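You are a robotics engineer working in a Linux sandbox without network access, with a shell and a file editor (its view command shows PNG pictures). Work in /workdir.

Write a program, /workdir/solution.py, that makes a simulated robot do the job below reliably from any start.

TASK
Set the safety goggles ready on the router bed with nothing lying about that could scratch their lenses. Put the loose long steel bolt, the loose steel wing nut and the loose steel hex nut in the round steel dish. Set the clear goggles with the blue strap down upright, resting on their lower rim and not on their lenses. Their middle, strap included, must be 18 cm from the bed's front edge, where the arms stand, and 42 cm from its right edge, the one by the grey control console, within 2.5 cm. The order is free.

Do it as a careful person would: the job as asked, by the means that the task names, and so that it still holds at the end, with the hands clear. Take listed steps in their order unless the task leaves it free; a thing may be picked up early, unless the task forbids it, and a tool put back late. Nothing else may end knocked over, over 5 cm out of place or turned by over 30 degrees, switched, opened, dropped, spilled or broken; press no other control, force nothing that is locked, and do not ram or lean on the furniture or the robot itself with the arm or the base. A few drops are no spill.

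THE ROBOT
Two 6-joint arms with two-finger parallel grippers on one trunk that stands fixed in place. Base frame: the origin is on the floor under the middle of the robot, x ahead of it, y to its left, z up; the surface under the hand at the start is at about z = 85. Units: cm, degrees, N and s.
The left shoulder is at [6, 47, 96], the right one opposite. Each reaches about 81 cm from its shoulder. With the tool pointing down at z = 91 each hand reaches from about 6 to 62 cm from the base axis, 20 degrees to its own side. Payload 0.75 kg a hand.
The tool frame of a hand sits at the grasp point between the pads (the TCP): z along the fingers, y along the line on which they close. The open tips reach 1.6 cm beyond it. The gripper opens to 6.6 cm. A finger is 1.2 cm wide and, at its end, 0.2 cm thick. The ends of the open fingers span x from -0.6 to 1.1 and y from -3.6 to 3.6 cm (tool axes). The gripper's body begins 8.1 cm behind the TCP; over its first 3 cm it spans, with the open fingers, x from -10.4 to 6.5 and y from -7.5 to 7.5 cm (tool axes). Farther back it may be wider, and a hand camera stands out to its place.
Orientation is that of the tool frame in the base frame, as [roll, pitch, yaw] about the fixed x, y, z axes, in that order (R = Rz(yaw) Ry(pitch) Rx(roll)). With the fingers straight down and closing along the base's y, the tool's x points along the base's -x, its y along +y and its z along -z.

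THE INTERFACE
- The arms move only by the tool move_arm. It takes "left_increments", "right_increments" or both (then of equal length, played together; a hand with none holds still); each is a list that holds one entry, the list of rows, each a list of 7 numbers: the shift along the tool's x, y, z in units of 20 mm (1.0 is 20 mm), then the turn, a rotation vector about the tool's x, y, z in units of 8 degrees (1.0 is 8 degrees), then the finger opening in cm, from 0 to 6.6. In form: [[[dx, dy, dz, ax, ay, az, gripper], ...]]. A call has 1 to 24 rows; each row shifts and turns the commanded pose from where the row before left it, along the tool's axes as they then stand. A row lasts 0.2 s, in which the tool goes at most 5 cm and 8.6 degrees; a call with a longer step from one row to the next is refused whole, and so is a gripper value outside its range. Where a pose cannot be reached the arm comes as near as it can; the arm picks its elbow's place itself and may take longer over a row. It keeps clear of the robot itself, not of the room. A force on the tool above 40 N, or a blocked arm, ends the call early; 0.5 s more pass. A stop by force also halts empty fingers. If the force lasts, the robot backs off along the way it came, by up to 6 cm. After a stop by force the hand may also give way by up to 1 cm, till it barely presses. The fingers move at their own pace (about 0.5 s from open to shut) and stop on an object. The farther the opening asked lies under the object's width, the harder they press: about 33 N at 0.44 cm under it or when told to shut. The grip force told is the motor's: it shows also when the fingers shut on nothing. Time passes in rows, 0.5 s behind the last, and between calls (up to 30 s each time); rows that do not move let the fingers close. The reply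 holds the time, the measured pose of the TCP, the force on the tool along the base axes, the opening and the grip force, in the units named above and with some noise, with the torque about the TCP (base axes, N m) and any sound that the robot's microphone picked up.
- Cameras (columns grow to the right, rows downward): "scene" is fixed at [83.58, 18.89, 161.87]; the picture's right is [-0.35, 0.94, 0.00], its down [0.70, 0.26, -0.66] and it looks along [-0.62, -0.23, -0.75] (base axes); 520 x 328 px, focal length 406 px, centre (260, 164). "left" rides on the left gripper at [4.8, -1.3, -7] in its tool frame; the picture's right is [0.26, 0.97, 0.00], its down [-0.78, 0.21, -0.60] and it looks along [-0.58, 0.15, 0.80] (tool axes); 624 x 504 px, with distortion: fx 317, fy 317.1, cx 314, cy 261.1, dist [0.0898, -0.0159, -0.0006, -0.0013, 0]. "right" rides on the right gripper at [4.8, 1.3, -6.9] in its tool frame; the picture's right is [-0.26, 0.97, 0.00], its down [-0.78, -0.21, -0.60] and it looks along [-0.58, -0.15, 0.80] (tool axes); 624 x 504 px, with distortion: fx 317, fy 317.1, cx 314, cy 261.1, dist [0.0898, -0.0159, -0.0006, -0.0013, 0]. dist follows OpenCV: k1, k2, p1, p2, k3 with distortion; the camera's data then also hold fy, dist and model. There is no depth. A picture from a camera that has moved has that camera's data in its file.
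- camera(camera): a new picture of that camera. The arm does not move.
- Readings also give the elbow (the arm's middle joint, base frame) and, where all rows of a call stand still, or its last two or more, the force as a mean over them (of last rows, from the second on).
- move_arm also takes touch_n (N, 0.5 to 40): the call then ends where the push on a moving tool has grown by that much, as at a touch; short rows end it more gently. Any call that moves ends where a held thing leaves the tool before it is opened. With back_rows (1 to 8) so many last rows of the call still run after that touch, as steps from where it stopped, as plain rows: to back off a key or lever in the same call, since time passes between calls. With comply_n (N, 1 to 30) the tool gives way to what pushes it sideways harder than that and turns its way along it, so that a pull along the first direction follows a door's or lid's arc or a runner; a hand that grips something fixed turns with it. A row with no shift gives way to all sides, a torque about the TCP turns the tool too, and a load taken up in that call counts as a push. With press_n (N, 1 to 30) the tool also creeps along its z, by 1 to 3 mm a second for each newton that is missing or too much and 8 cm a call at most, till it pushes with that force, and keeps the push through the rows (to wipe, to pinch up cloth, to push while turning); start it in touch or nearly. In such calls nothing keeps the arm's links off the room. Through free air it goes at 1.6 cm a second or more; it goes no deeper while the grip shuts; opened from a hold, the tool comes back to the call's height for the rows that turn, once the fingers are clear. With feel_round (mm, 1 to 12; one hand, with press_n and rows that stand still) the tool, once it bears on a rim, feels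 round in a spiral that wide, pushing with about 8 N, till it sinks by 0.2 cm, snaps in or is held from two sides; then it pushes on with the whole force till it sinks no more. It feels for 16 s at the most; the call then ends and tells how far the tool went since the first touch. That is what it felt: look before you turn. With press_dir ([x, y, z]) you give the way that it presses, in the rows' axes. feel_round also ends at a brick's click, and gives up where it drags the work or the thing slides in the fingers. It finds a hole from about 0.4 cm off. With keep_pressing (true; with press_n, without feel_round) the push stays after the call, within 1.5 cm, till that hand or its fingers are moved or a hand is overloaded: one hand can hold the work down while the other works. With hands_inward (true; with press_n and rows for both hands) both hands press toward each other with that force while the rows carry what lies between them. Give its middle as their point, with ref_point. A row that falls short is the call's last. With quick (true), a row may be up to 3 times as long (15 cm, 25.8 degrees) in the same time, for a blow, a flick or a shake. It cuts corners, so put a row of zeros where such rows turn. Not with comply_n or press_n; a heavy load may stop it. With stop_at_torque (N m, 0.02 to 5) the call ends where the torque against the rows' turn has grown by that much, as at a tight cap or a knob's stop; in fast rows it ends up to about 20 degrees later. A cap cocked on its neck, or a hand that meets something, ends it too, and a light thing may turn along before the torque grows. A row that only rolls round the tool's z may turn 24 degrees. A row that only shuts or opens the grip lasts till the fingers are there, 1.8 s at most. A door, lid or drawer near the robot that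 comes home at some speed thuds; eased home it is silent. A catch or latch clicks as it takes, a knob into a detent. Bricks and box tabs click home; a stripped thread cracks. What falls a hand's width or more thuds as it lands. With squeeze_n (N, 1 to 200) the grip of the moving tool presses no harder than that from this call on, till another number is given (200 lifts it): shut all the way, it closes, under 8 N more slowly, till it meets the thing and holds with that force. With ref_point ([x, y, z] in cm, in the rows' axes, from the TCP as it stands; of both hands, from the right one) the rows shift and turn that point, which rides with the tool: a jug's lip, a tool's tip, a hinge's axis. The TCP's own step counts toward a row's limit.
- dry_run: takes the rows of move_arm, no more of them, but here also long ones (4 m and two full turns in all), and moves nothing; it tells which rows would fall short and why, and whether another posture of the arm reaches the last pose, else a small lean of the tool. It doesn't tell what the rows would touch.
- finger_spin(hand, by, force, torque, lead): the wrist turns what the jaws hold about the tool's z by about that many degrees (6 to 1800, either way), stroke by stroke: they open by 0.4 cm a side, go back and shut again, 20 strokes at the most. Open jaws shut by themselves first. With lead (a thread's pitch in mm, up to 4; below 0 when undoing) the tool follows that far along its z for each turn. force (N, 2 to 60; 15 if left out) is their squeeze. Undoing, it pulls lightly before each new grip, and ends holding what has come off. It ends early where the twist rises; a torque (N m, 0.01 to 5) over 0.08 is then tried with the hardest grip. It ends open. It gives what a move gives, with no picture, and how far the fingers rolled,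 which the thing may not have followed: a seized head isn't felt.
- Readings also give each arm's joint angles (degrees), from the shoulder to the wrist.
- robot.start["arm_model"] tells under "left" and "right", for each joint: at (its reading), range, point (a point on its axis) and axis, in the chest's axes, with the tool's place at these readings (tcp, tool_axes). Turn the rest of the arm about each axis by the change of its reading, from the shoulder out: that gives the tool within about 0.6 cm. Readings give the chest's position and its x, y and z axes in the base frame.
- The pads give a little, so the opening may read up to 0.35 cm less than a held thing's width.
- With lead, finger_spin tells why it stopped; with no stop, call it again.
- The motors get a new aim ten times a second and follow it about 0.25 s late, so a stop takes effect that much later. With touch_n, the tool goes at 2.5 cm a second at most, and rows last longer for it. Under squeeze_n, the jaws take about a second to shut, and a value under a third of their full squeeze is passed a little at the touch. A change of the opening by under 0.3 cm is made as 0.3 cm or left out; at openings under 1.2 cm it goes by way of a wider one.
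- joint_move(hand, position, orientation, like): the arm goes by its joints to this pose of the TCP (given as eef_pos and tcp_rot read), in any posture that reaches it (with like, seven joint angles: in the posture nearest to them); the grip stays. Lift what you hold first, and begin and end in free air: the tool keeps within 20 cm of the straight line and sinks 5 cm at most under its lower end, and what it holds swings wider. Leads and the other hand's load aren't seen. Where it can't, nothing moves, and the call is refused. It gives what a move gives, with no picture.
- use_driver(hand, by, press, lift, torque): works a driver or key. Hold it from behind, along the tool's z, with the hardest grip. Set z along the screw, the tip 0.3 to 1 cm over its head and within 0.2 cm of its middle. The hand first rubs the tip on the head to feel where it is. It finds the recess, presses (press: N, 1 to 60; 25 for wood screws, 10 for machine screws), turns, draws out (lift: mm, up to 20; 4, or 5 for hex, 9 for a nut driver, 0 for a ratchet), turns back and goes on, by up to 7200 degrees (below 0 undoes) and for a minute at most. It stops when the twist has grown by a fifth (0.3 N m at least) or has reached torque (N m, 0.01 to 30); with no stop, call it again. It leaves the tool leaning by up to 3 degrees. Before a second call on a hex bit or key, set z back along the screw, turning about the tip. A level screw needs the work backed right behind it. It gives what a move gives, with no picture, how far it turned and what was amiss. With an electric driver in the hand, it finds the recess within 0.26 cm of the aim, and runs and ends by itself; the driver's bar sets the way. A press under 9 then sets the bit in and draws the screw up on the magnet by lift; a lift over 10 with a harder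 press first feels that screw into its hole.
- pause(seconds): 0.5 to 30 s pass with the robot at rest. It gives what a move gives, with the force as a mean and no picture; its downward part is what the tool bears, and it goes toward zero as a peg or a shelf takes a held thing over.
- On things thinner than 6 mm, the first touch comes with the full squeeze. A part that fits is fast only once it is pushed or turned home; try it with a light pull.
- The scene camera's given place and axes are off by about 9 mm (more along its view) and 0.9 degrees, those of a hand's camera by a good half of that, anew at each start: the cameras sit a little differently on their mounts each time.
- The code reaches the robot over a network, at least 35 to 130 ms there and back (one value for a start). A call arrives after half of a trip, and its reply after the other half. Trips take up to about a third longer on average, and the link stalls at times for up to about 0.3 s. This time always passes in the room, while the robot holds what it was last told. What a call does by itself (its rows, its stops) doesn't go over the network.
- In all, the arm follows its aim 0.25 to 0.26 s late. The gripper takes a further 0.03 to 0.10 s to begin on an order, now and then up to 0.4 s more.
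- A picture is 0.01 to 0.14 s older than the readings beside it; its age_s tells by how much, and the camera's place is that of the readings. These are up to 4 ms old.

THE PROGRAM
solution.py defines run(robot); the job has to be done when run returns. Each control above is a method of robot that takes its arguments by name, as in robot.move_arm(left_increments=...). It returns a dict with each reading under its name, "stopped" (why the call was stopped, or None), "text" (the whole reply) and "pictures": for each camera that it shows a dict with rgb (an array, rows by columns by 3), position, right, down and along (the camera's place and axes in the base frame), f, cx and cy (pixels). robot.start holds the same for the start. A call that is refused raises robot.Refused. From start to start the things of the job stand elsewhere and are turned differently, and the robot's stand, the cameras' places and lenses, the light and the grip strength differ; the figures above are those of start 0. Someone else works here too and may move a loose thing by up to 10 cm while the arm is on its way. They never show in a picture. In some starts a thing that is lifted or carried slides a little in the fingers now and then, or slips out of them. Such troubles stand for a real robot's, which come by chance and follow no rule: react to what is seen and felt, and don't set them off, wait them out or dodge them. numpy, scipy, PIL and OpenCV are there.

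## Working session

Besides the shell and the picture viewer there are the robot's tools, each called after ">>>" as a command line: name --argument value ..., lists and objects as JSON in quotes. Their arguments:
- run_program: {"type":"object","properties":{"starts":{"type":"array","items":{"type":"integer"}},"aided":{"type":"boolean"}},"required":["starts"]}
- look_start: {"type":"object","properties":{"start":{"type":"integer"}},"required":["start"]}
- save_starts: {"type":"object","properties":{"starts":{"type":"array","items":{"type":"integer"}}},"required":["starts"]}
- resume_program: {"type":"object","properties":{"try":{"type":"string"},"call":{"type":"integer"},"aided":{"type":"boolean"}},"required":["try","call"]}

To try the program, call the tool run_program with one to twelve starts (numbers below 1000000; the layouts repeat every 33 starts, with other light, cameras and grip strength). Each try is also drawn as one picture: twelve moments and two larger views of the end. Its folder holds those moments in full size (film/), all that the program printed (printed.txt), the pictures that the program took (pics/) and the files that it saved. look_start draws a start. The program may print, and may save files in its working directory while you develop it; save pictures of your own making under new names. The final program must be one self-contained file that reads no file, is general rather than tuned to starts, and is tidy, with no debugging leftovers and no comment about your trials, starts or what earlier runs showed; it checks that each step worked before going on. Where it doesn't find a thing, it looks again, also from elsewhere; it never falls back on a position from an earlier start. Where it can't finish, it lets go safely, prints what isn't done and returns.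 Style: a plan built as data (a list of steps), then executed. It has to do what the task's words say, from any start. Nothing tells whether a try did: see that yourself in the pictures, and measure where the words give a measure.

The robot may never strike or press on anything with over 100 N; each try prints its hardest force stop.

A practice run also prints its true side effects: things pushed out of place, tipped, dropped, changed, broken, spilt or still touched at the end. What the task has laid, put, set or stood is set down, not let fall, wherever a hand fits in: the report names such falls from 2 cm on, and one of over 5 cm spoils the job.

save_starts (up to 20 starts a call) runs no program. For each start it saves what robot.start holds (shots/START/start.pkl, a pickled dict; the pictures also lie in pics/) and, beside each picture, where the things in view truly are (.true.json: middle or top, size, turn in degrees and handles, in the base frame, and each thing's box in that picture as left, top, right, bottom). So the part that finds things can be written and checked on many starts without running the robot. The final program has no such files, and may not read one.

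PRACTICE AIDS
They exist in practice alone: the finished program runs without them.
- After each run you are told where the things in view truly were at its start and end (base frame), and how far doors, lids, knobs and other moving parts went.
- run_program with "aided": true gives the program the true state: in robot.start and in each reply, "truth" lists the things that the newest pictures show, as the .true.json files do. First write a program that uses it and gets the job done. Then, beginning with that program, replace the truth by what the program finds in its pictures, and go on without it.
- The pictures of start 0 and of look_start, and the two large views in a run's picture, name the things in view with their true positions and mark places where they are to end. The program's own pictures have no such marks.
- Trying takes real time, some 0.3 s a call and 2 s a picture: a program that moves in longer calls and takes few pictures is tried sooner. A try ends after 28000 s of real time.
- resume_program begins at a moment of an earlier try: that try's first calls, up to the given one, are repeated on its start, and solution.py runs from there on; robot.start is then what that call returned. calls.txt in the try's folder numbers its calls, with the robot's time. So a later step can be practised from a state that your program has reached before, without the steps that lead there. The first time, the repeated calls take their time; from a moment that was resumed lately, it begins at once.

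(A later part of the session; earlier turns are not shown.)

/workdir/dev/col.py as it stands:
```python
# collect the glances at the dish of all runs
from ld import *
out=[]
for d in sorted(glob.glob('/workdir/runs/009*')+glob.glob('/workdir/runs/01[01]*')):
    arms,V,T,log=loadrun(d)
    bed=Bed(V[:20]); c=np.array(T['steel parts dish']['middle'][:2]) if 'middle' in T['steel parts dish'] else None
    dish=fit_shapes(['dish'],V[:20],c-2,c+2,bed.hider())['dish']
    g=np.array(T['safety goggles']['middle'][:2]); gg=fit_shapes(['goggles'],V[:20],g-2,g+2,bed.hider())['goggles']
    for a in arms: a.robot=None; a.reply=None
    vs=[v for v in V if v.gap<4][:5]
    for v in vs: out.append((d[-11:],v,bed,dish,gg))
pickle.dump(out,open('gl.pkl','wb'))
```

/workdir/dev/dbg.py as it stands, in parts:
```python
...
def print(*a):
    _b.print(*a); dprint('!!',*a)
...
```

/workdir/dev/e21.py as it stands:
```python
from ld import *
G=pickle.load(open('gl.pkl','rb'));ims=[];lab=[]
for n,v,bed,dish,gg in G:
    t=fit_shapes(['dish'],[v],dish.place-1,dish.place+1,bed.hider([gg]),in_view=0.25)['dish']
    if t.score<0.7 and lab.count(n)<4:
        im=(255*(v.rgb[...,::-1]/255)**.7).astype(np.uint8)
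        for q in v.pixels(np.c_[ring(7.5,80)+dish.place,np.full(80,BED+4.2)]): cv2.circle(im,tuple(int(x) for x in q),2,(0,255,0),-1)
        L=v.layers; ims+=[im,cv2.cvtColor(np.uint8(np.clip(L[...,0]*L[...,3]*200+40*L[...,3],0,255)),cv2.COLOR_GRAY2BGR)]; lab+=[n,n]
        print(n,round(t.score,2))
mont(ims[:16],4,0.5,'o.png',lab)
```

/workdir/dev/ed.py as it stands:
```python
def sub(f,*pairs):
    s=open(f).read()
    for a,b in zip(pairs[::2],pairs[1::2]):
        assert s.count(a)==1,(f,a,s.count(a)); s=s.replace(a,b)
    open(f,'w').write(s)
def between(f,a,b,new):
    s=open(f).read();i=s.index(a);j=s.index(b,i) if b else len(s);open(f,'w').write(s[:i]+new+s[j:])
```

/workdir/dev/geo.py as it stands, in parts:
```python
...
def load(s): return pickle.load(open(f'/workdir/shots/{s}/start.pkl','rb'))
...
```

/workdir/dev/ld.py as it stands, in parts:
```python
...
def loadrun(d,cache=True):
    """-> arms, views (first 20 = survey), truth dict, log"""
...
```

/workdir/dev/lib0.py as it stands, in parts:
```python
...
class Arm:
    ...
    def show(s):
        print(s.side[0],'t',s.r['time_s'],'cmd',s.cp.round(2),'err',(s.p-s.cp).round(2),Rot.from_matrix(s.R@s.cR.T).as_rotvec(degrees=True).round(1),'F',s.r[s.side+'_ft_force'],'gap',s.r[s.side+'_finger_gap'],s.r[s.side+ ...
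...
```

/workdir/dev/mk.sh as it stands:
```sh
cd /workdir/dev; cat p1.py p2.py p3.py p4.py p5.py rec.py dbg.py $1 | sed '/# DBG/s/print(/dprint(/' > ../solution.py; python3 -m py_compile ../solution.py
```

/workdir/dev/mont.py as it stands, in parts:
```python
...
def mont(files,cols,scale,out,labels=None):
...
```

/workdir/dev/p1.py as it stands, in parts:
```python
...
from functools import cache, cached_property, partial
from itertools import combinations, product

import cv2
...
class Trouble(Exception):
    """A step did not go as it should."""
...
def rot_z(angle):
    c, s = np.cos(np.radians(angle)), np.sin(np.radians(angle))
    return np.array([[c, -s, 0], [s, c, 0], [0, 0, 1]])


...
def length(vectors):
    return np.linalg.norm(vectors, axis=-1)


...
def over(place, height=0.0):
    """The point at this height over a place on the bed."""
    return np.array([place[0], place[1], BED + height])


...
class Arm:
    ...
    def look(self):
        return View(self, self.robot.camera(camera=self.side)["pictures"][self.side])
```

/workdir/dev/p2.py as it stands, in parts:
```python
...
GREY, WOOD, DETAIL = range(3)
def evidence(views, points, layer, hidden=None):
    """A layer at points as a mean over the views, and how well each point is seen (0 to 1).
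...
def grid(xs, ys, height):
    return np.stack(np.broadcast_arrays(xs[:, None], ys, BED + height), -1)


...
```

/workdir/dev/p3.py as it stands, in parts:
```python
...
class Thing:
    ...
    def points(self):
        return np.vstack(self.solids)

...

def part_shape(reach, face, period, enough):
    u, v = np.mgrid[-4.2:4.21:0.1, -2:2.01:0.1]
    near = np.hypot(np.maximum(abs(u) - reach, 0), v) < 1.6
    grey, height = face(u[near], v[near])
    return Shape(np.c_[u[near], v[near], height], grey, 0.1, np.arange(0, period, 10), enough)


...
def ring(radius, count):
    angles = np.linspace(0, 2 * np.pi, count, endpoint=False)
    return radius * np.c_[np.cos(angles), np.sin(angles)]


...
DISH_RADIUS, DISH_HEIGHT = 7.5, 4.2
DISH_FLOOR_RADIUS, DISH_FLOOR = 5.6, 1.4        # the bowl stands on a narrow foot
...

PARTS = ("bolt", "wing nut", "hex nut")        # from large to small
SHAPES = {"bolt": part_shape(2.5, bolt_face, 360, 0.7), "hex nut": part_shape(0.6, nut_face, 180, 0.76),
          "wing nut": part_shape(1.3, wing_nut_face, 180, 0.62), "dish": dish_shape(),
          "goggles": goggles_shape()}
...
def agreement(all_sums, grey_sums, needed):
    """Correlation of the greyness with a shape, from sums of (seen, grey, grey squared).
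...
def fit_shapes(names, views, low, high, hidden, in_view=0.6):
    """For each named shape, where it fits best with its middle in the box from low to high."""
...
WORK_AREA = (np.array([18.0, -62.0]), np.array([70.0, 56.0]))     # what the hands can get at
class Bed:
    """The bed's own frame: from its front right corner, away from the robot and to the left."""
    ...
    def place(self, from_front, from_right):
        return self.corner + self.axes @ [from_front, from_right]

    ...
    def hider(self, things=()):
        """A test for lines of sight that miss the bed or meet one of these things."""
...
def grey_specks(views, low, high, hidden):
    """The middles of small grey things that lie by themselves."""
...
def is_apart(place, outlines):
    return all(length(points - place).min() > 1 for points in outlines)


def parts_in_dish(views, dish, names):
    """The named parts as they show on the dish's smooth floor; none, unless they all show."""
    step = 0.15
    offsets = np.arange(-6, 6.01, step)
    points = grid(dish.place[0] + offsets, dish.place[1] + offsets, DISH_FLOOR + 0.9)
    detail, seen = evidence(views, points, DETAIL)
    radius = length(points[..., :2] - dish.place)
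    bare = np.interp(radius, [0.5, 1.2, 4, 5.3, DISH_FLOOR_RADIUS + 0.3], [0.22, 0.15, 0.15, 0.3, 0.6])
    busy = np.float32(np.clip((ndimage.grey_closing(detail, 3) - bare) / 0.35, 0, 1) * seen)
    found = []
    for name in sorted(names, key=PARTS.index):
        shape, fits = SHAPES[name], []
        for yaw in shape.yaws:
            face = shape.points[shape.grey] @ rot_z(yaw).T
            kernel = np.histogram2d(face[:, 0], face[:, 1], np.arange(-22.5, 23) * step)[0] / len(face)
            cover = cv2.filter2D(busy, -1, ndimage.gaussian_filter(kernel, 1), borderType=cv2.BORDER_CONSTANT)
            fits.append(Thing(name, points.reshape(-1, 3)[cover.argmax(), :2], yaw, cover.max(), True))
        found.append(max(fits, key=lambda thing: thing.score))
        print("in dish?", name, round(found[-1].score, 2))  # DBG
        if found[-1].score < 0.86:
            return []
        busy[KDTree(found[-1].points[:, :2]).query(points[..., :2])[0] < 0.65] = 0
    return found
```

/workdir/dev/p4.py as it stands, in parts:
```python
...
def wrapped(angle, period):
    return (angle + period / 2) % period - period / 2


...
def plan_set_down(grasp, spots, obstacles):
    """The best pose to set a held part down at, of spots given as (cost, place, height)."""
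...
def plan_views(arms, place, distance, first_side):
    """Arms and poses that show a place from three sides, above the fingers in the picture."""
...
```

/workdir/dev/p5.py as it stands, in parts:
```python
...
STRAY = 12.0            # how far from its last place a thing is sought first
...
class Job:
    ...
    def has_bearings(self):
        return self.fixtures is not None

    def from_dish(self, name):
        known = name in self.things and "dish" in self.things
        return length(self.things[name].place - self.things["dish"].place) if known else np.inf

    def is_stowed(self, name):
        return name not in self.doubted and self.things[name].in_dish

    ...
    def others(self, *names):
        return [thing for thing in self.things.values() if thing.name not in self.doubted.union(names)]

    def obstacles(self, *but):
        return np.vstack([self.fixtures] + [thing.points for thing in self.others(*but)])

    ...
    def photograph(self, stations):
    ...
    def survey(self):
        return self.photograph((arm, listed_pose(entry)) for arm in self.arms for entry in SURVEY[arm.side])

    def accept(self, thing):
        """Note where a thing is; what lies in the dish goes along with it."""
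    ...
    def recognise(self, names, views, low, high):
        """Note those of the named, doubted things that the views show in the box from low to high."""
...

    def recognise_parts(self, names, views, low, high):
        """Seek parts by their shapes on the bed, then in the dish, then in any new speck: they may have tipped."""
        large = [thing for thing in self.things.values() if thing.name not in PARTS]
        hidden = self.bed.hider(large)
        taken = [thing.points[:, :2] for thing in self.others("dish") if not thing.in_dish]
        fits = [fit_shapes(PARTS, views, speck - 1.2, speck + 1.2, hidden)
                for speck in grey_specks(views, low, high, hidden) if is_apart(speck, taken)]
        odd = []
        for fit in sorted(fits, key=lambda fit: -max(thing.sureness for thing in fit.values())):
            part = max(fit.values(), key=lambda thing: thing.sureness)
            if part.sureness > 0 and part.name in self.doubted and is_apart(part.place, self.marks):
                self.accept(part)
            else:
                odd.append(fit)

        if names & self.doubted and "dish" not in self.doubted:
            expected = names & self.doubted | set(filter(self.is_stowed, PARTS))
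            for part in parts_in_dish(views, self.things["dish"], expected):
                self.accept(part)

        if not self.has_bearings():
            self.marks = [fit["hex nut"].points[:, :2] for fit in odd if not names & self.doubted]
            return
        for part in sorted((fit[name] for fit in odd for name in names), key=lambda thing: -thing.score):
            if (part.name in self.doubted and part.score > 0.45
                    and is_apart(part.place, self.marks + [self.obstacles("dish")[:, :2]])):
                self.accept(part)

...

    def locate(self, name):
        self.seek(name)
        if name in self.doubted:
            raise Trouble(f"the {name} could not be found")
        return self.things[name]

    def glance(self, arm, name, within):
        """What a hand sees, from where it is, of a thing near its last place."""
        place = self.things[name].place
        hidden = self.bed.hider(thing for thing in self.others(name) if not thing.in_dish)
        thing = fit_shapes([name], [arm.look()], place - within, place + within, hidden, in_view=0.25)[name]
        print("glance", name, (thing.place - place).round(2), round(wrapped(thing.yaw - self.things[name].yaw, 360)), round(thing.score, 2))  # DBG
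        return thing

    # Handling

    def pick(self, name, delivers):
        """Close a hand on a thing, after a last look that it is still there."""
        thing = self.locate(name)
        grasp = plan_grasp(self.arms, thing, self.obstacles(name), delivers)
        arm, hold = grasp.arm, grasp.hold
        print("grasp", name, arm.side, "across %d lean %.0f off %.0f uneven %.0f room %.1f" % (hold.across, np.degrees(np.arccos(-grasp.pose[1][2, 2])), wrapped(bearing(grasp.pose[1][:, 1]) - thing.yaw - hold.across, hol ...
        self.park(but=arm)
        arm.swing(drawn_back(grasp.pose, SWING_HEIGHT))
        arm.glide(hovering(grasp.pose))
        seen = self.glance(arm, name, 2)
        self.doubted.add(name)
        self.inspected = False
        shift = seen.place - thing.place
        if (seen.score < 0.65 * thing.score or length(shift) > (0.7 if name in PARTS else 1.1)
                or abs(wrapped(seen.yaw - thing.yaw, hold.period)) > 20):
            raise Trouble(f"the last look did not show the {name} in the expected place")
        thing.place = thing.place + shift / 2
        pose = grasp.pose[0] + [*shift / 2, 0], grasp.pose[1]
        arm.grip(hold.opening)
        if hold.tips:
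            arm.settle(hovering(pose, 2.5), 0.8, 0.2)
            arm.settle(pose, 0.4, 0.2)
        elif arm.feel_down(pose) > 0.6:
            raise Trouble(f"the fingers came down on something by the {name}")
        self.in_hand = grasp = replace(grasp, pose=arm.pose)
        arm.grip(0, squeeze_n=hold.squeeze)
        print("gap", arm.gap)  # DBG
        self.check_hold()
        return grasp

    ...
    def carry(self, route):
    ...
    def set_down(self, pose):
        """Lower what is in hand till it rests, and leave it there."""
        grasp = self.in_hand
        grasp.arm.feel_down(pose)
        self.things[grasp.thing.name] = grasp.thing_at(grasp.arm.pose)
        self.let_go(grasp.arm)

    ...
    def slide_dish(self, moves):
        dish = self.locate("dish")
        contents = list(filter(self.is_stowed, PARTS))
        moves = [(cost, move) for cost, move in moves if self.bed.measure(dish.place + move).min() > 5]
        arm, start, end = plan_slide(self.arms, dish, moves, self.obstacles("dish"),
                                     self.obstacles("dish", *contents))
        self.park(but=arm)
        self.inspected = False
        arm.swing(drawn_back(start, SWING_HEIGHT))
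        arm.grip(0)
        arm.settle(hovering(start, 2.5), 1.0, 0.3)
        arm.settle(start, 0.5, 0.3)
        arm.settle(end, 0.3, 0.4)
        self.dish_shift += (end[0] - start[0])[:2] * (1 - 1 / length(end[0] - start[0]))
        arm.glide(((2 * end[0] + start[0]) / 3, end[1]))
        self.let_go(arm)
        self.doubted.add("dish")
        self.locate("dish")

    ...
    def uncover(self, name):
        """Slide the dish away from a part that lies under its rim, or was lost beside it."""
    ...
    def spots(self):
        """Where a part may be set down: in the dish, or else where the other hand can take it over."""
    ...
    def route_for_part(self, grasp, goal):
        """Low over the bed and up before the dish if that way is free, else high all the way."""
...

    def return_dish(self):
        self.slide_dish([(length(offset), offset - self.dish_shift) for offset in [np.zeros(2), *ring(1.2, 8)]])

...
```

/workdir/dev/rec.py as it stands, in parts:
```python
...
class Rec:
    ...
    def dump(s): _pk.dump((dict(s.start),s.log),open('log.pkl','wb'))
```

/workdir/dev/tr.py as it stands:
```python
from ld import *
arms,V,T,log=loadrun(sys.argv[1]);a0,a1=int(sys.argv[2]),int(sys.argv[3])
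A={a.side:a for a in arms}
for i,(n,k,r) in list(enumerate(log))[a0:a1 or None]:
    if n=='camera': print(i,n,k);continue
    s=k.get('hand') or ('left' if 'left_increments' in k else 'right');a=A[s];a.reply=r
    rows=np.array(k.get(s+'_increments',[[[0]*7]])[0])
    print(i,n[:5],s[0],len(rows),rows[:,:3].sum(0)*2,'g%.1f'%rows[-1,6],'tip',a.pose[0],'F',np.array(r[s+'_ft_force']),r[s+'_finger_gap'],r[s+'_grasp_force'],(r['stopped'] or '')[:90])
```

View /workdir/dev/o.png

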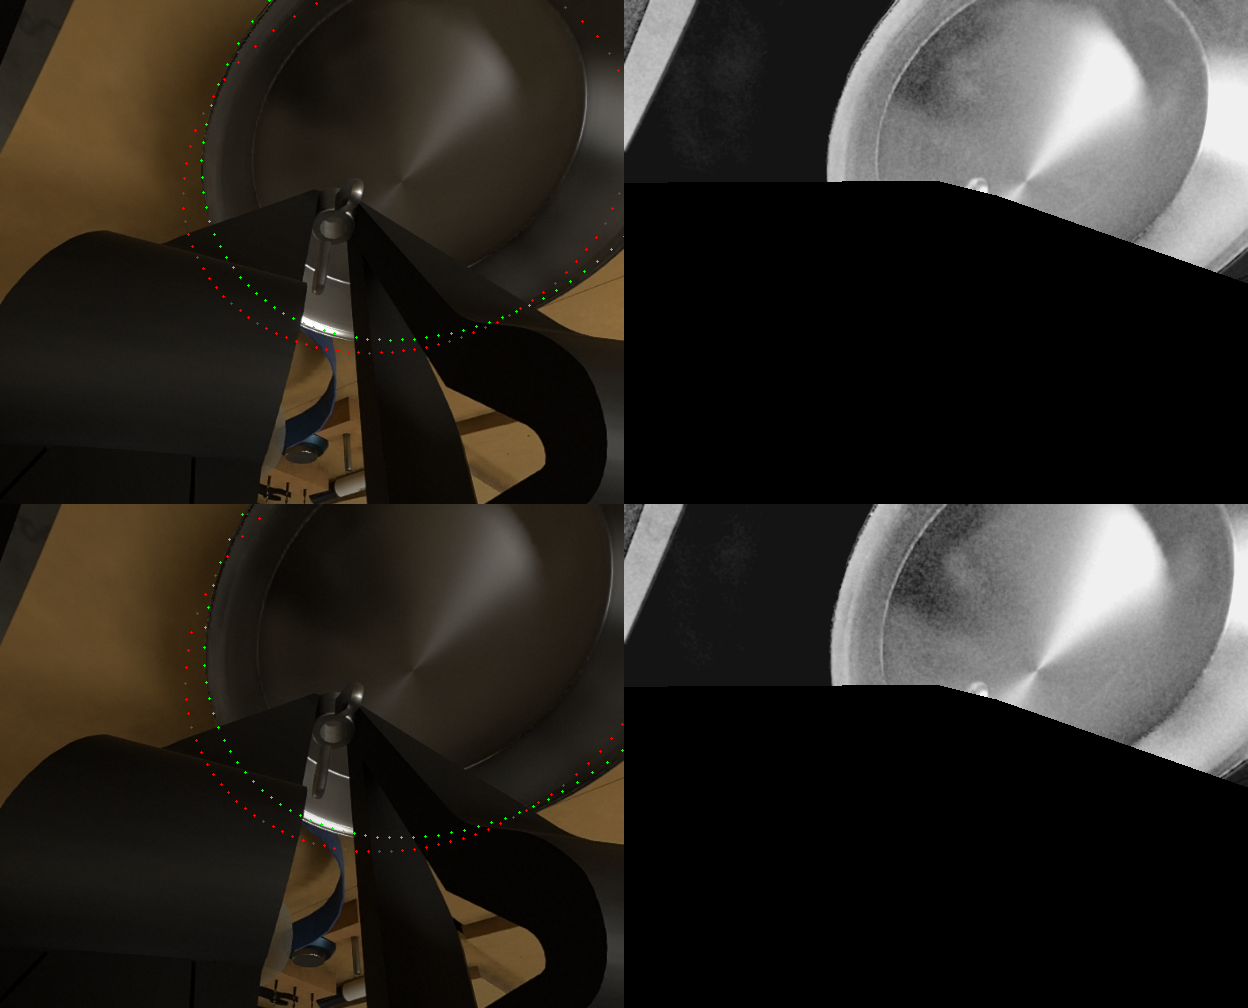

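```bash
cd /workdir/dev; python3 - <<'EOF'
from ld import *
arms,V,T,log=loadrun('009_start3'); print(T['steel parts dish'])
EOF
cat >> ld.py <<'EOF'
def xy(t): return np.array([v for k,v in t.items() if k in('middle','at','pos','position','place','xyz','centre','center')][0][:2],float)
EOF
python3 - <<'EOF'
from ed import *
sub('col.py',"np.array(T['steel parts dish']['middle'][:2]) if 'middle' in T['steel parts dish'] else None","xy(T['steel parts dish'])","np.array(T['safety goggles']['middle'][:2])","xy(T['safety goggles'])")
EOF
python3 col.py | tail -1; python3 e21.py
```

```text
{'name': 'steel parts dish', 'centre': [39.2, 12.5, 87.1], 'size': [15.0, 14.6, 4.2], 'yaw': -3.0, 'tilt': 0, 'foot_top_z': [85.0, 89.2]}
calibrated on 1290 matches, to 0.30 px
/010_start6 0.67
011_start11 0.47
011_start11 0.48
011_start12 0.69
011_start12 0.66
011_start15 0.6
011_start15 0.61
011_start17 0.68
011_start18 0.43
011_start18 0.49
```

View /workdir/dev/o.png

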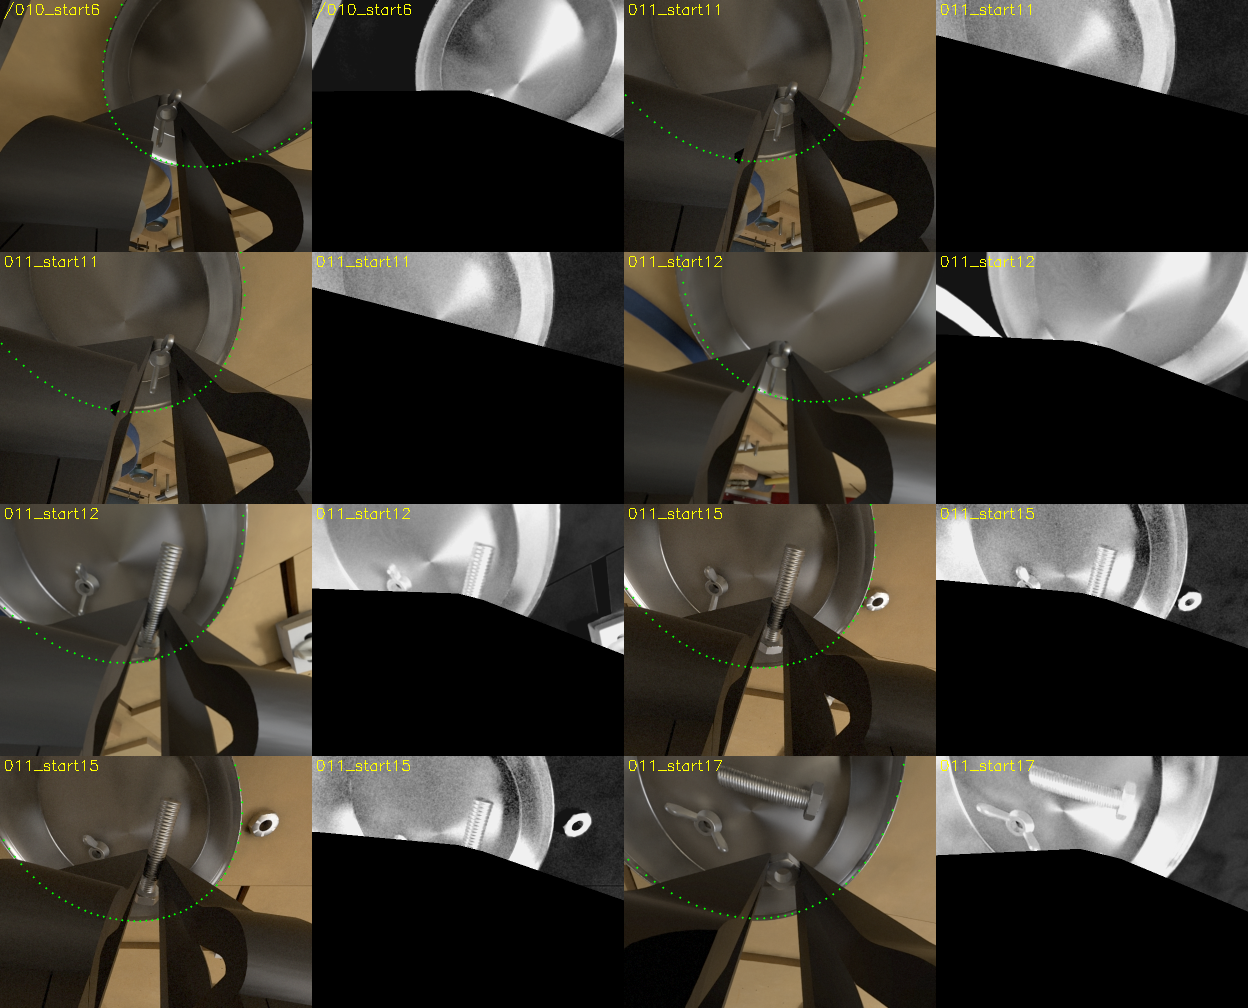

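```bash
cd /workdir/dev; cat > e21.py <<'EOF'
from ld import *
G=pickle.load(open('gl.pkl','rb'))
def fit_at(thing,views,hidden):
    shape=SHAPES[thing.name]
    grey,seen=evidence(views,over(thing.place)+shape.points@rot_z(thing.yaw).T,GREY,hidden)
    grey=np.clip(grey,0,0.4)/0.4
    values=np.c_[seen,seen*grey,seen*grey**2]
    wrong=(seen*abs(grey-shape.grey))
    return agreement(values.sum(0),values[shape.grey].sum(0),1),wrong.sum()/seen.sum(),seen.mean()
R={k:[] for k in(0,3,5,8)}
for n,v,bed,dish,gg in G:
    h=bed.hider([gg])
    for k in R:
        for o in (ring(k,8) if k else [0]): R[k].append(fit_at(replace(dish,place=dish.place+o),[v],h))
for k in R:
    print(k,len(R[k])); print(np.percentile(R[k],[0,2,10,50,90,98,100],axis=0).T)
EOF
python3 e21.py
```

```text
0 74
[[0.85 0.89 0.91 0.98 0.99 0.99 0.99]
 [0.   0.   0.   0.01 0.05 0.06 0.08]
 [0.1  0.13 0.15 0.25 0.32 0.36 0.39]]
3 592
[[-0.29 -0.19 -0.08  0.2   0.53  0.72  0.94]
 [ 0.01  0.11  0.2   0.34  0.44  0.53  0.65]
 [ 0.07  0.11  0.15  0.24  0.34  0.4   0.44]]
5 592
[[-0.42 -0.27 -0.16  0.04  0.33  0.5   0.68]
 [ 0.09  0.22  0.29  0.41  0.54  0.76  1.  ]
 [ 0.03  0.09  0.13  0.22  0.32  0.4   0.44]]
8 592
[[-0.47 -0.39 -0.28 -0.01  0.16  0.28  0.32]
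 [  nan   nan   nan   nan   nan   nan   nan]
 [ 0.    0.    0.07  0.17  0.27  0.31  0.38]]/workdir/dev/e21.py:9: RuntimeWarning: invalid value encountered in scalar divide
  return agreement(values.sum(0),values[shape.grey].sum(0),1),wrong.sum()/seen.sum(),seen.mean()
```

```bash
cd /workdir/dev; grep -n -A3 "left the tool" ../runs/011_start11/dbg.txt | cut -c1-110; python3 tr.py 011_start11 0 0 | grep -B2 "left the" | cut -c1-150; cat ../runs/01[01]_*/dbg.txt | grep "glance" | grep -v dish | awk '{print $3, $NF}' | sort | awk '{a[$1]=a[$1]" "$2} END{for(k in a) print k, a[k]}' | cut -c1-260; cat ../runs/01[01]_*/dbg.txt | grep "in dish?" | awk '{print $NF}' | sort | uniq -c | tr '\n' ' ' | tr -s ' '
```

```text
42:230 !! put the bolt in the dish: the left arm stopped: stopped in row 4 (left hand): the held thing left th
43-239 seen [('dish', [31.7, 7.2], 0.96)]
44-245 seen [('bolt', [36.2, 24.0], 0.88)]
45-245 grasp bolt left across 90 lean 0 off 0 uneven 0 room 4.7
--
66:345 !! put the hex nut in the dish: the left arm stopped: stopped in row 6 (left hand): the held thing left
67-354 seen [('dish', [31.7, 7.2], 0.96)]
68-360 seen [('hex nut', [42.1, 16.5], 0.89)]
69-360 grasp hex nut left across 30 lean 0 off -0 uneven 0 room 2.3
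--
196:1032 !! put the bolt in the dish: the left arm stopped: stopped in row 7 (left hand): the held thing left 
197-1041 seen [('dish', [31.7, 7.2], 0.96)]
198-1047 seen [('bolt', [37.4, 20.1], 0.87)]
199-1047 grasp bolt left across 90 lean 0 off -0 uneven 0 room 2.3
227 move_ l 3 [0. 0. 0.] g0.0 tip [35.76 24.82 84.82] F [-2.1  3.7  4.3] 0.84 33.2 
228 move_ l 2 [-0.55  0.38 -3.11] g0.0 tip [35.75 24.67 86.31] F [  0.3   0.3 -10.1] 0.84 33.0 
229 move_ l 8 [-4.48 -3.77 -2.97] g0.0 tip [35.44 22.62 87.71] F [-3.6  3.6 -2.7] 0.0 25.4 stopped in row 4 (left hand): the held thing left the tool;
--
342 move_ l 3 [0. 0. 0.] g0.0 tip [43.18 19.31 84.77] F [-0.9 -0.9  6.2] 1.54 33.2 
343 move_ l 2 [-0.62  0.13 -3.72] g0.0 tip [43.28 19.18 86.27] F [ 1.1 -0.5 -9. ] 1.54 32.4 
344 move_ l 7 [ 0.02 -5.13 -4.47] g0.0 tip [40.68 15.32 90.22] F [ 2.4 -2.2  1.3] 0.0 25.7 stopped in row 6 (left hand): the held thing left the tool;
--
1029 move_ l 3 [0. 0. 0.] g0.0 tip [35.21 24.27 84.8 ] F [ 0.2 -2.5 10.1] 0.84 32.7 
1030 move_ l 2 [-0.39  0.34 -3.15] g0.0 tip [35.32 24.36 86.33] F [  0.   -0.3 -10.1] 0.84 32.9 
1031 move_ l 7 [-4.64 -3.1  -3.01] g0.0 tip [34.88 18.7  90.38] F [-0.2 -1.   0.9] 0.0 25.8 stopped in row 7 (left hand): the held thing left the tool
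hex  0.89 0.89 0.89 0.89 0.9 0.9 0.9 0.9 0.9 0.9 0.9 0.9 0.9 0.9 0.91 0.91 0.91 0.91 0.91 0.91 0.91 0.91 0.91 0.92 0.92 0.92 0.92 0.92 0.92 0.92 0.92 0.93 0.93 0.93 0.93 0.93
goggles  0.94 0.94 0.95 0.96 0.96 0.96 0.96 0.96 0.96 0.96 0.96 0.96 0.96 0.96 0.97 0.97 0.97 0.97 0.97 0.97
wing  0.27 0.68 0.7 0.71 0.75 0.76 0.78 0.78 0.79 0.79 0.8 0.8 0.81 0.81 0.81 0.81 0.81 0.81 0.82 0.82 0.82 0.83 0.83 0.84 0.84 0.84 0.86
bolt  0.14 0.2 0.83 0.83 0.84 0.84 0.84 0.84 0.85 0.85 0.85 0.85 0.85 0.85 0.85 0.86 0.86 0.86 0.86 0.86 0.86 0.86 0.86 0.86 0.86 0.86 0.86 0.86 0.86 0.87 0.87 0.87 0.87 0.87 0.88 0.88 0.88 0.89 0.89
 1 0.87 1 0.88 1 0.95 3 0.96 8 0.97 25 0.98 83 0.99 55 1.0 
```

```bash
cd /workdir/dev; cat > col2.py <<'EOF'
# collect view sets of the dish with true contents
from ld import *
out=[]
N={'bolt':'bolt','wing nut':'wing nut','nut':'hex nut'}
for d in sorted(glob.glob('/workdir/runs/009*')+glob.glob('/workdir/runs/01[01]*')):
    arms,V,T,log=loadrun(d)
    bed=Bed(V[:20]); c=xy(T['steel parts dish'])
    dish=fit_shapes(['dish'],V[:20],c-2,c+2,bed.hider())['dish']
    sets=[[]];i=0
    for n,k,r in log:
        if n=='camera': sets[-1].append(V[i]); i+=1
        elif n=='move_arm' and sets[-1]: sets.append([])
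    gs=[]
    for s in sets:
        if len(s) in(3,6): gs.append(s[:3])
        if len(s)>=20: gs.append(s[-20:])
    step = 0.15; offsets = np.arange(-6, 6.01, step)
    points = grid(dish.place[0] + offsets, dish.place[1] + offsets, DISH_FLOOR + 0.9)
    done=set()
    for s in gs:
        inside={N[t['name']] for v in s for t in v.truth or [] if t['name'] in N and length(xy(t)-c)<6 and t['centre'][2]>86.4}
        key=(len(s),frozenset(inside))
        if key in done or not any(t['name']=='steel parts dish' for t in s[0].truth or []): continue
        done.add(key)
        out.append((d[-11:],len(s),inside,dish,evidence(s, points, DETAIL)))
        for v in s: v.__dict__.pop('layers',None)
pickle.dump(out,open('ds.pkl','wb'))
EOF
python3 col2.py; cat > e22.py <<'EOF'
from ld import *
import ld
D=pickle.load(open('ds.pkl','rb'))
sc=[];ld.print=lambda *a: sc.append(a[2])
tr=[];fa=[];ims=[];lab=[]
for n,k,inside,dish,ev in D:
    ld.evidence=lambda *a: ev
    if inside:
        sc.clear(); parts_in_dish(None,dish,inside); tr.append((min(sc),n,k,len(inside)))
        if min(sc)<0.95: ims.append(ev[0]);lab.append('T%.2f %s'%(min(sc),n[-2:]))
    for x in set(PARTS)-inside:
        sc.clear(); parts_in_dish(None,dish,inside|{x}); fa.append((min(sc),n,k,len(inside),x))
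        if min(sc)>0.7: ims.append(ev[0]);lab.append('F%.2f %s %s'%(min(sc),n[-2:],x))
print(len(tr),[(float(t[0]),)+t[1:] for t in sorted(tr)[:5]]);print(len(fa),[(float(t[0]),)+t[1:] for t in sorted(fa)[-8:]])
mont([cv2.cvtColor(np.uint8(255*i),cv2.COLOR_GRAY2BGR) for i in ims[:12]],6,2.5,'o.png',lab)
EOF
python3 e22.py
```

```text
86 [(0.8799999952316284, '011_start14', 20, 3), (0.8899999856948853, '011_start14', 3, 3), (0.949999988079071, '011_start12', 3, 1), (0.9599999785423279, '/010_start0', 20, 3), (0.9599999785423279, '011_start13', 3, 2)]
143 [(0.6800000071525574, '011_start20', 3, 1, 'bolt'), (0.6899999976158142, '/010_start2', 3, 1, 'bolt'), (0.6899999976158142, '011_start10', 3, 1, 'bolt'), (0.6899999976158142, '011_start11', 20, 1, 'bolt'), (0.699999988079071, '/010_start9', 20, 0, 'wing nut'), (0.699999988079071, '011_start19', 3, 1, 'bolt'), (0.7200000286102295, '/009_start3', 3, 1, 'bolt'), (0.75, '/010_start9', 20, 0, 'hex nut')]
```

View /workdir/dev/o.png

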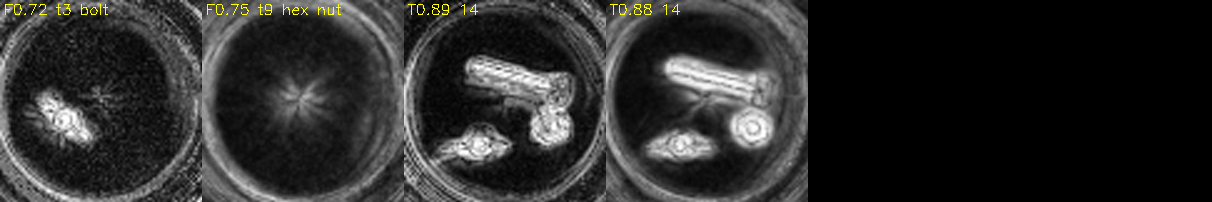

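```bash
cd /workdir/dev; python3 - <<'EOF'
from ed import *
between('p3.py','def parts_in_dish',None,'''def dish_is_at(place, view, hidden):
    """Whether a close view, which holds only a part of the dish, agrees with this place."""
    shape = SHAPES["dish"]
    grey, seen = evidence([view], over(place) + shape.points, GREY, hidden)
    print("dish wrong", round(seen @ abs(np.clip(grey / 0.4, 0, 1) - shape.grey) / seen.sum(), 2))  # DBG
    return seen @ abs(np.clip(grey / 0.4, 0, 1) - shape.grey) <= 0.22 * seen.sum()


def parts_in_dish(views, dish, names):
    """The named parts as they show on the dish's smooth floor; none, unless they all show."""
    step = 0.15
    offsets = np.arange(-6, 6.01, step)
    points = grid(dish.place[0] + offsets, dish.place[1] + offsets, DISH_FLOOR + 0.9)
    detail, seen = evidence(views, points, DETAIL)
    places = points[..., :2]
    bare = np.interp(length(places - dish.place), [0.5, 1.2, 4, 5.3, 5.9], [0.26, 0.15, 0.15, 0.3, 0.6])
    detail = np.float32(np.clip((ndimage.grey_closing(detail, 3) - bare) / 0.35, 0, 1) * seen)

    def fit(name, yaw, unexplained):
        face = SHAPES[name].points[SHAPES[name].grey] @ rot_z(yaw).T
        kernel = np.histogram2d(face[:, 0], face[:, 1], np.arange(-22.5, 23) * step)[0] / len(face)
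        kernel = ndimage.gaussian_filter(kernel, 1)
        cover = cv2.filter2D(unexplained, -1, kernel, borderType=cv2.BORDER_CONSTANT)
        return Thing(name, places.reshape(-1, 2)[cover.argmax()], yaw, cover.max(), in_dish=True)

    def fit_in_turn(order):
        found, unexplained = [], detail.copy()
        for name in order:
            found.append(max((fit(name, yaw, unexplained) for yaw in SHAPES[name].yaws), key=score))
            unexplained[KDTree(found[-1].points[:, :2]).query(places)[0] < 0.65] = 0
        return found

    found = max(map(fit_in_turn, permutations(names)), key=lambda parts: min(map(score, parts)))
    print("in dish?", len(names), round(min(map(score, found)), 2))  # DBG
    return found if min(map(score, found)) > 0.83 else []


''')
sub('p3.py','def part_shape(','score, sureness = attrgetter("score"), attrgetter("sureness")\n\n\ndef part_shape(','PARTS = ("bolt", "wing nut", "hex nut")        # from large to small','PARTS = ("bolt", "wing nut", "hex nut")')
sub('p1.py','from itertools import combinations, product\n','from itertools import combinations, permutations, product\nfrom operator import attrgetter\n')
EOF
python3 e22.py
```

```text
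86 [(0.949999988079071, '011_start12', 3, 1), (0.9599999785423279, '011_start13', 3, 2), (0.9599999785423279, '011_start21', 3, 1), (0.9599999785423279, '011_start21', 3, 3), (0.9700000286102295, '/010_start0', 20, 3)]
143 [(0.6700000166893005, '011_start21', 3, 2, 'hex nut'), (0.6800000071525574, '011_start14', 3, 2, 'hex nut'), (0.699999988079071, '/010_start4', 3, 2, 'hex nut'), (0.699999988079071, '/010_start9', 20, 0, 'hex nut'), (0.699999988079071, '011_start10', 3, 2, 'hex nut'), (0.7200000286102295, '/010_start1', 3, 2, 'hex nut'), (0.7200000286102295, '/010_start6', 3, 2, 'hex nut'), (0.7599999904632568, '011_start16', 3, 2, 'hex nut')]
```

```bash
cd /workdir/dev; python3 - <<'EOF'
from ed import *
sub('p3.py','def parts_in_dish(views, dish, names):\n    """The named parts as they show on the dish\'s smooth floor; none, unless they all show."""','def parts_in_dish(views, dish, names, enough):\n    """The named parts as they show on the dish\'s smooth floor; none, unless they all score enough."""',
 '> 0.83 else []','> enough else []')
between('p5.py','    def recognise_parts','    def locate','''    def recognise_in_dish(self, names, views, enough):
        if names & self.doubted and "dish" not in self.doubted:
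            expected = names & self.doubted | set(filter(self.is_stowed, PARTS))
            for part in parts_in_dish(views, self.things["dish"], expected, enough):
                self.accept(part)

    def recognise_parts(self, names, views, low, high):
        """Seek parts in the dish and on the bed: first as they should look, then as they may have fallen."""
        self.recognise_in_dish(names, views, 0.92)
        if not names & self.doubted:
            return
        hidden = self.bed.hider(thing for thing in self.things.values() if thing.name not in PARTS)
        taken = [thing.points[:, :2] for thing in self.others("dish") if not thing.in_dish]
        fits = [fit_shapes(PARTS, views, speck - 1.2, speck + 1.2, hidden)
                for speck in grey_specks(views, low, high, hidden) if is_apart(speck, taken)]
        odd = []
        for fit in sorted(fits, key=lambda fit: -max(map(sureness, fit.values()))):
            part = max(fit.values(), key=sureness)
            if part.sureness > 0 and part.name in self.doubted and is_apart(part.place, self.marks):
                self.accept(part)
            else:
                odd.append(fit)
        if not self.has_bearings():
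            self.marks = [] if names & self.doubted else [fit["hex nut"].points[:, :2] for fit in odd]
            return

        self.recognise_in_dish(names, views, 0.82)
        known = self.marks + [self.obstacles("dish")[:, :2]]
        for part in sorted((fit[name] for fit in odd for name in names), key=score, reverse=True):
            if part.name in self.doubted and part.score > 0.45 and is_apart(part.place, known):
                self.accept(part)

    def seek(self, *names):
        """Look for doubted things near the first one's last place, then from other sides, then all over."""
        for distance, first_side in ((26, 0), (35, 60)):
            if self.doubted.intersection(names) and names[0] in self.things:
                place = self.things[names[0]].place
                views = self.photograph(plan_views(self.arms, place, distance, first_side))
                if views:
                    self.recognise(self.doubted.intersection(names), views, place - STRAY, place + STRAY)
        if self.doubted.intersection(names):
            self.doubted |= {"dish", "goggles"}
            self.recognise(self.doubted & {*names, "dish", "goggles"}, self.survey(), *WORK_AREA)

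''')
between('p5.py','    def glance','    # Handling','''    def glance(self, arm, thing):
        """A thing as a hand sees it from close above."""
        hidden = self.bed.hider(other for other in self.others(thing.name) if not other.in_dish)
        fits = fit_shapes([thing.name], [arm.look()], thing.place - 2, thing.place + 2, hidden, in_view=0.25)
        print("glance", thing.name, (fits[thing.name].place - thing.place).round(2), round(wrapped(fits[thing.name].yaw - thing.yaw, 360)), round(fits[thing.name].score, 2))  # DBG
        return fits[thing.name]

''')
sub('p5.py','seen = self.glance(arm, name, 2)','seen = self.glance(arm, thing)')
between('p5.py','        self.locate("dish")\n        self.seek(name)','    def return_dish','''        dish_is_fresh = "dish" in self.doubted
        self.locate("dish")
        self.seek(name)
        if not self.is_stowed(name):
            self.uncover(name)
        if self.locate(name).in_dish:
            return
        dish = self.locate("dish")
        grasp = self.pick(name, delivers)
        goal = plan_set_down(grasp, self.spots(), self.obstacles())
        self.carry(self.route_for_part(grasp, goal))
        if not (dish_is_fresh or dish_is_at(dish.place, grasp.arm.look(), self.bed.hider(self.others("dish")))):
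            raise Trouble("the last look did not show the dish in the expected place")
        self.set_down(goal)
        if self.from_dish(name) < DISH_RADIUS:
            self.doubted.add("dish")
        self.seek(name, "dish")

''')
EOF
sh mk.sh; grep -h lift ../runs/01[01]*/dbg.txt | awk '{print $3}' | sort | uniq -c;  grep -h grasp ../runs/01[01]*/dbg.txt | awk '$NF<1.0' | head
```

```text
     17 1.5
      3 3.200000000000003
42 grasp wing nut left across 90 lean 4 off 0 uneven 1 room 0.8
86 grasp wing nut left across 90 lean 7 off -0 uneven -2 room 0.9
133 grasp wing nut left across 90 lean 7 off -0 uneven -2 room 0.9
42 grasp wing nut left across 90 lean 28 off 21 uneven 5 room 0.9
```

>>> run_program --starts '[11,22,23,24,25,26,27,28,29,30,31,32]' --aided true

```text
start 11: the program ran to its end; ended at 489 s after 332 calls; force stops 0; side effects: none; picture: runs/012_start11/film.png
truly, at the start (base frame, cm): bolt middle [36.1, 24.6, 85.9], turned -59.0 degrees; steel parts dish middle [31.8, 7.4, 87.1], turned 84.0 degrees; wing nut middle [44.6, 5.4, 86.0], turned 120.0 degrees; nut middle [43.4, 19.3, 85.4], turned 138.0 degrees; safety goggles middle [37.0, -13.0, 88.7], turned 0.0 degrees; router bed front strip top [34.8, 1.0, 85.0], turned -90.0 degrees; locating pin middle [51.0, -12.5, 87.6], turned -90.0 degrees; wing nut middle [55.9, 17.1, 87.6], turned -90.0 degrees; locating pin middle [54.0, -12.5, 87.6], turned -90.0 degrees; hold-down clamp middle [56.1, 17.1, 86.0], turned 91.0 degrees; tool setter pad middle [52.0, -19.0, 86.8], slid to -0.0 (shut 0.0, open 0.3); clamp bolt middle [55.9, 17.1, 86.3], turned -90.0 degrees; tool setter middle [52.0, -19.0, 85.8], turned -90.0 degrees; pin block middle [55.5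, -12.5, 86.0], turned -90.0 degrees; locating pin middle [57.0, -12.5, 87.6], turned -90.0 degrees; engraving router bit middle [53.8, -25.5, 87.3], turned -90.0 degrees
truly, at the end (base frame, cm): bolt middle [39.4, 14.6, 87.0], turned -80.0 degrees; steel parts dish middle [37.6, 14.6, 87.1], turned 74.0 degrees; wing nut middle [34.7, 13.5, 87.4], turned 111.0 degrees; nut middle [36.4, 17.3, 86.8], turned -146.0 degrees; safety goggles middle [39.8, -30.1, 88.7], turned 3.0 degrees; router bed front strip top [34.8, 1.0, 85.0], turned -90.0 degrees; down jog key middle [51.6, -50.8, 90.3], slid to -0.0 (shut 0.0, open 0.3); program dial middle [53.5, -56.5, 90.9], turned to 180.0 degrees (shut 0.0, open 180.0); power switch middle [53.5, -65.5, 90.9], turned to 0.0 degrees (shut 0.0, open 90.0); right jog key middle [54.5, -48.0, 90.3], slid to -0.0 (shut 0.0, open 0.3); up jog key middle [57.2, -50.8, 90.3], slid to -0.0 (shut 0.0, open 0.3); back jog key middle [57.0, -45.3, 90.3], slid to -0.0 (shut 0.0, open 0.3); pause key middle [60.8, -57.2, 90.3], slid to -0.0 (shut 0.0, open 0.3); home key middle [59.9, -45.3, 90.3], slid to -0.0 (shut 0.0, open 0.3); emergency stop button middle [62.2, -65.5, 92.0], slid to 0.0 (shut 0.0, open 0.8); start key middle [64.0, -57.2, 90.3], slid to -0.0 (shut 0.0, open 0.3)
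truly, parts that move: tool setter pad slides from 0 (shut) to 3 (open) mm: -0 at the start, -0 to -0 on the way, -0 at the end; start key slides from 0 (shut) to 3 (open) mm: -0 at the start, -0 to -0 on the way, -0 at the end; back jog key slides from 0 (shut) to 3 (open) mm: -0 at the start, -0 to -0 on the way, -0 at the end; left jog key slides from 0 (shut) to 3 (open) mm: -0 at the start, -0 to -0 on the way, -0 at the end; home key slides from 0 (shut) to 3 (open) mm: -0 at the start, -0 to -0 on the way, -0 at the end; program dial turns from 0 (shut) to 180 (open) degrees: 180 at the start, 180 to 180 on the way, 180 at the end; emergency stop button slides from 0 (shut) to 8 (open) mm: 0 at the start, 0 to 0 on the way, 0 at the end; down jog key slides from 0 (shut) to 3 (open) mm: -0 at the start, -0 to -0 on the way, -0 at the end
calibrated on 934 matches, to 0.35 px
put the wing nut in the dish: the last look did not show the dish in the expected place
put the bolt in the dish: the left arm stopped: stopped in row 6 (left hand): the held thing left the tool; the commanded pose is now the measured one
all done

start 22: the program ran to its end; ended at 321 s after 237 calls; force stops 0; side effects: none; picture: runs/012_start22/film.png
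truly, at the start (base frame, cm): bolt middle [24.4, 19.0, 85.9], turned 67.0 degrees; steel parts dish middle [38.3, 12.4, 87.1], turned 180.0 degrees; wing nut middle [52.8, 10.9, 86.0], turned -74.0 degrees; nut middle [37.2, 32.1, 85.4], turned -177.0 degrees; safety goggles middle [37.0, -13.0, 88.7], turned 0.0 degrees; router bed front strip top [34.8, 1.0, 85.0], turned -90.0 degrees; locating pin middle [51.0, -12.5, 87.6], turned -90.0 degrees; locating pin middle [54.0, -12.5, 87.6], turned -90.0 degrees; tool setter pad middle [52.0, -19.0, 86.8], slid to -0.0 (shut 0.0, open 0.3); tool setter middle [52.0, -19.0, 85.8], turned -90.0 degrees; pin block middle [55.5, -12.5, 86.0], turned -90.0 degrees; locating pin middle [57.0, -12.5, 87.6], turned -90.0 degrees; engraving router bit middle [53.8, -25.5, 87.3], turned -90.0 degrees; wing nut middle [55.9, 17.1, 87.6], turned -90.0 degrees; locating pin middle [60.0, -12.5, 87.6], turned -90.0 degrees; hold-down clamp middle [56.1, 17.1, 86.0], turned 91.0 degrees
truly, at the end (base frame, cm): bolt middle [36.6, 13.0, 87.3], turned 88.0 degrees; steel parts dish middle [38.2, 12.5, 87.1], turned 180.0 degrees; wing nut middle [41.4, 12.4, 87.4], turned -74.0 degrees; nut middle [39.8, 9.9, 86.8], turned -156.0 degrees; safety goggles middle [40.0, -30.2, 88.7], turned 1.0 degrees; router bed front strip top [34.8, 1.0, 85.0], turned -90.0 degrees; down jog key middle [51.6, -50.8, 90.3], slid to -0.0 (shut 0.0, open 0.3); program dial middle [53.5, -56.5, 90.9], turned to 180.0 degrees (shut 0.0, open 180.0); power switch middle [53.5, -65.5, 90.9], turned to 0.0 degrees (shut 0.0, open 90.0); forward jog key middle [52.0, -45.3, 90.3], slid to -0.0 (shut 0.0, open 0.3); right jog key middle [54.5, -48.0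, 90.3], slid to -0.0 (shut 0.0, open 0.3); up jog key middle [57.2, -50.8, 90.3], slid to -0.0 (shut 0.0, open 0.3); left jog key middle [54.5, -42.6, 90.3], slid to -0.0 (shut 0.0, open 0.3); back jog key middle [57.0, -45.3, 90.3], slid to -0.0 (shut 0.0, open 0.3); pause key middle [60.8, -57.2, 90.3], slid to -0.0 (shut 0.0, open 0.3); home key middle [59.9, -45.3, 90.3], slid to -0.0 (shut 0.0, open 0.3)
truly, parts that move: tool setter pad slides from 0 (shut) to 3 (open) mm: -0 at the start, -0 to -0 on the way, -0 at the end; emergency stop button slides from 0 (shut) to 8 (open) mm: 0 at the start, 0 to 0 on the way, 0 at the end; pause key slides from 0 (shut) to 3 (open) mm: -0 at the start, -0 to -0 on the way, -0 at the end; up jog key slides from 0 (shut) to 3 (open) mm: -0 at the start, -0 to -0 on the way, -0 at the end; right jog key slides from 0 (shut) to 3 (open) mm: -0 at the start, -0 to -0 on the way, -0 at the end; start key slides from 0 (shut) to 3 (open) mm: -0 at the start, -0 to -0 on the way, -0 at the end; forward jog key slides from 0 (shut) to 3 (open) mm: -0 at the start, -0 to -0 on the way, -0 at the end; back jog key slides from 0 (shut) to 3 (open) mm: -0 at the start, -0 to -0 on the way, -0 at the end
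calibrated on 830 matches, to 0.40 px
put the bolt in the dish: the last look did not show the bolt in the expected place
all done

start 23: the program ran to its end; ended at 307 s after 215 calls; force stops 0; side effects: none; picture: runs/012_start23/film.png
truly, at the start (base frame, cm): bolt middle [25.1, 29.3, 85.9], turned -6.0 degrees; steel parts dish middle [35.8, 10.9, 87.1], turned 95.0 degrees; wing nut middle [49.8, 7.3, 86.0], turned 1.0 degrees; nut middle [47.9, 14.4, 85.4], turned -32.0 degrees; safety goggles middle [39.1, -9.3, 88.7], turned -90.0 degrees; router bed front strip top [34.8, 6.0, 85.0], turned -90.0 degrees; locating pin middle [51.0, -7.5, 87.6], turned -90.0 degrees; tool setter pad middle [52.0, -14.0, 86.8], slid to -0.0 (shut 0.0, open 0.3); locating pin middle [54.0, -7.5, 87.6], turned -90.0 degrees; wing nut middle [55.9, 22.1, 87.6], turned -90.0 degrees; tool setter middle [52.0, -14.0, 85.8], turned -90.0 degrees; hold-down clamp middle [56.1, 22.1, 86.0], turned 91.0 degrees; clamp bolt middle [55.9, 22.1, 86.3], turned -90.0 degrees; engraving router bit middle [53.8, -20.5, 87.3], turned -90.0 degrees; pin block middle [55.5, -7.5, 86.0], turned -90.0 degrees; locating pin middle [57.0, -7.5, 87.6], turned -90.0 degrees
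truly, at the end (base frame, cm): bolt middle [36.2, 12.6, 87.3], turned -12.0 degrees; steel parts dish middle [35.8, 10.9, 87.1], turned 95.0 degrees; wing nut middle [35.8, 8.1, 87.4], turned -27.0 degrees; nut middle [38.2, 9.2, 86.8], turned -119.0 degrees; safety goggles middle [40.0, -25.2, 88.7], turned -92.0 degrees; router bed front strip top [34.8, 6.0, 85.0], turned -90.0 degrees; power switch middle [53.5, -60.5, 90.9], turned to 0.0 degrees (shut 0.0, open 90.0); program dial middle [53.5, -51.5, 90.9], turned to 180.0 degrees (shut 0.0, open 180.0); down jog key middle [51.6, -45.8, 90.3], slid to -0.0 (shut 0.0, open 0.3); up jog key middle [57.2, -45.8, 90.3], slid to -0.0 (shut 0.0, open 0.3); pause key middle [60.8, -52.2, 90.3], slid to -0.0 (shut 0.0, open 0.3); emergency stop button middle [62.2, -60.5, 92.0], slid to 0.0 (shut 0.0, open 0.8); start key middle [64.0, -52.2, 90.3], slid to -0.0 (shut 0.0, open 0.3); collet spanner middle [57.3, -29.8, 85.2], turned 0.0 degrees; wing nut middle [55.9, 22.1, 87.6], turned -90.0 degrees
truly, parts that move: tool setter pad slides from 0 (shut) to 3 (open) mm: -0 at the start, -0 to -0 on the way, -0 at the end; emergency stop button slides from 0 (shut) to 8 (open) mm: 0 at the start, 0 to 0 on the way, 0 at the end; program dial turns from 0 (shut) to 180 (open) degrees: 180 at the start, 180 to 180 on the way, 180 at the end; pause key slides from 0 (shut) to 3 (open) mm: -0 at the start, -0 to -0 on the way, -0 at the end; start key slides from 0 (shut) to 3 (open) mm: -0 at the start, -0 to -0 on the way, -0 at the end; up jog key slides from 0 (shut) to 3 (open) mm: -0 at the start, -0 to -0 on the way, -0 at the end; right jog key slides from 0 (shut) to 3 (open) mm: -0 at the start, -0 to -0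 on the way, -0 at the end; forward jog key slides from 0 (shut) to 3 (open) mm: -0 at the start, -0 to -0 on the way, -0 at the end
calibrated on 1300 matches, to 0.39 px
all done

start 24: the program ran to its end; ended at 309 s after 219 calls; force stops 0; side effects: none; picture: runs/012_start24/film.png
truly, at the start (base frame, cm): bolt middle [34.1, 14.6, 85.9], turned -69.0 degrees; steel parts dish middle [35.5, -4.0, 87.1], turned -81.0 degrees; wing nut middle [48.2, 3.8, 86.0], turned -140.0 degrees; nut middle [42.9, 26.4, 85.4], turned 69.0 degrees; safety goggles middle [37.4, -26.2, 88.7], turned 89.0 degrees; router bed front strip top [34.8, -9.0, 85.0], turned -90.0 degrees; locating pin middle [51.0, -22.5, 87.6], turned -90.0 degrees; tool setter pad middle [52.0, -29.0, 86.8], slid to -0.0 (shut 0.0, open 0.3); locating pin middle [54.0, -22.5, 87.6], turned -90.0 degrees; tool setter middle [52.0, -29.0, 85.8], turned -90.0 degrees; locating pin middle [57.0, -22.5, 87.6], turned -90.0 degrees; pin block middle [55.5, -22.5, 86.0], turned -90.0 degrees; engraving router bit middle [53.8, -35.5, 87.3], turned -90.0 degrees; bit rack middle [55.2, -35.5, 86.0], turned -90.0 degrees; ball-nose router bit middle [56.6, -35.5, 87.3], turned -90.0 degrees; locating pin middle [60.0, -22.5, 87.6], turned -90.0 degrees
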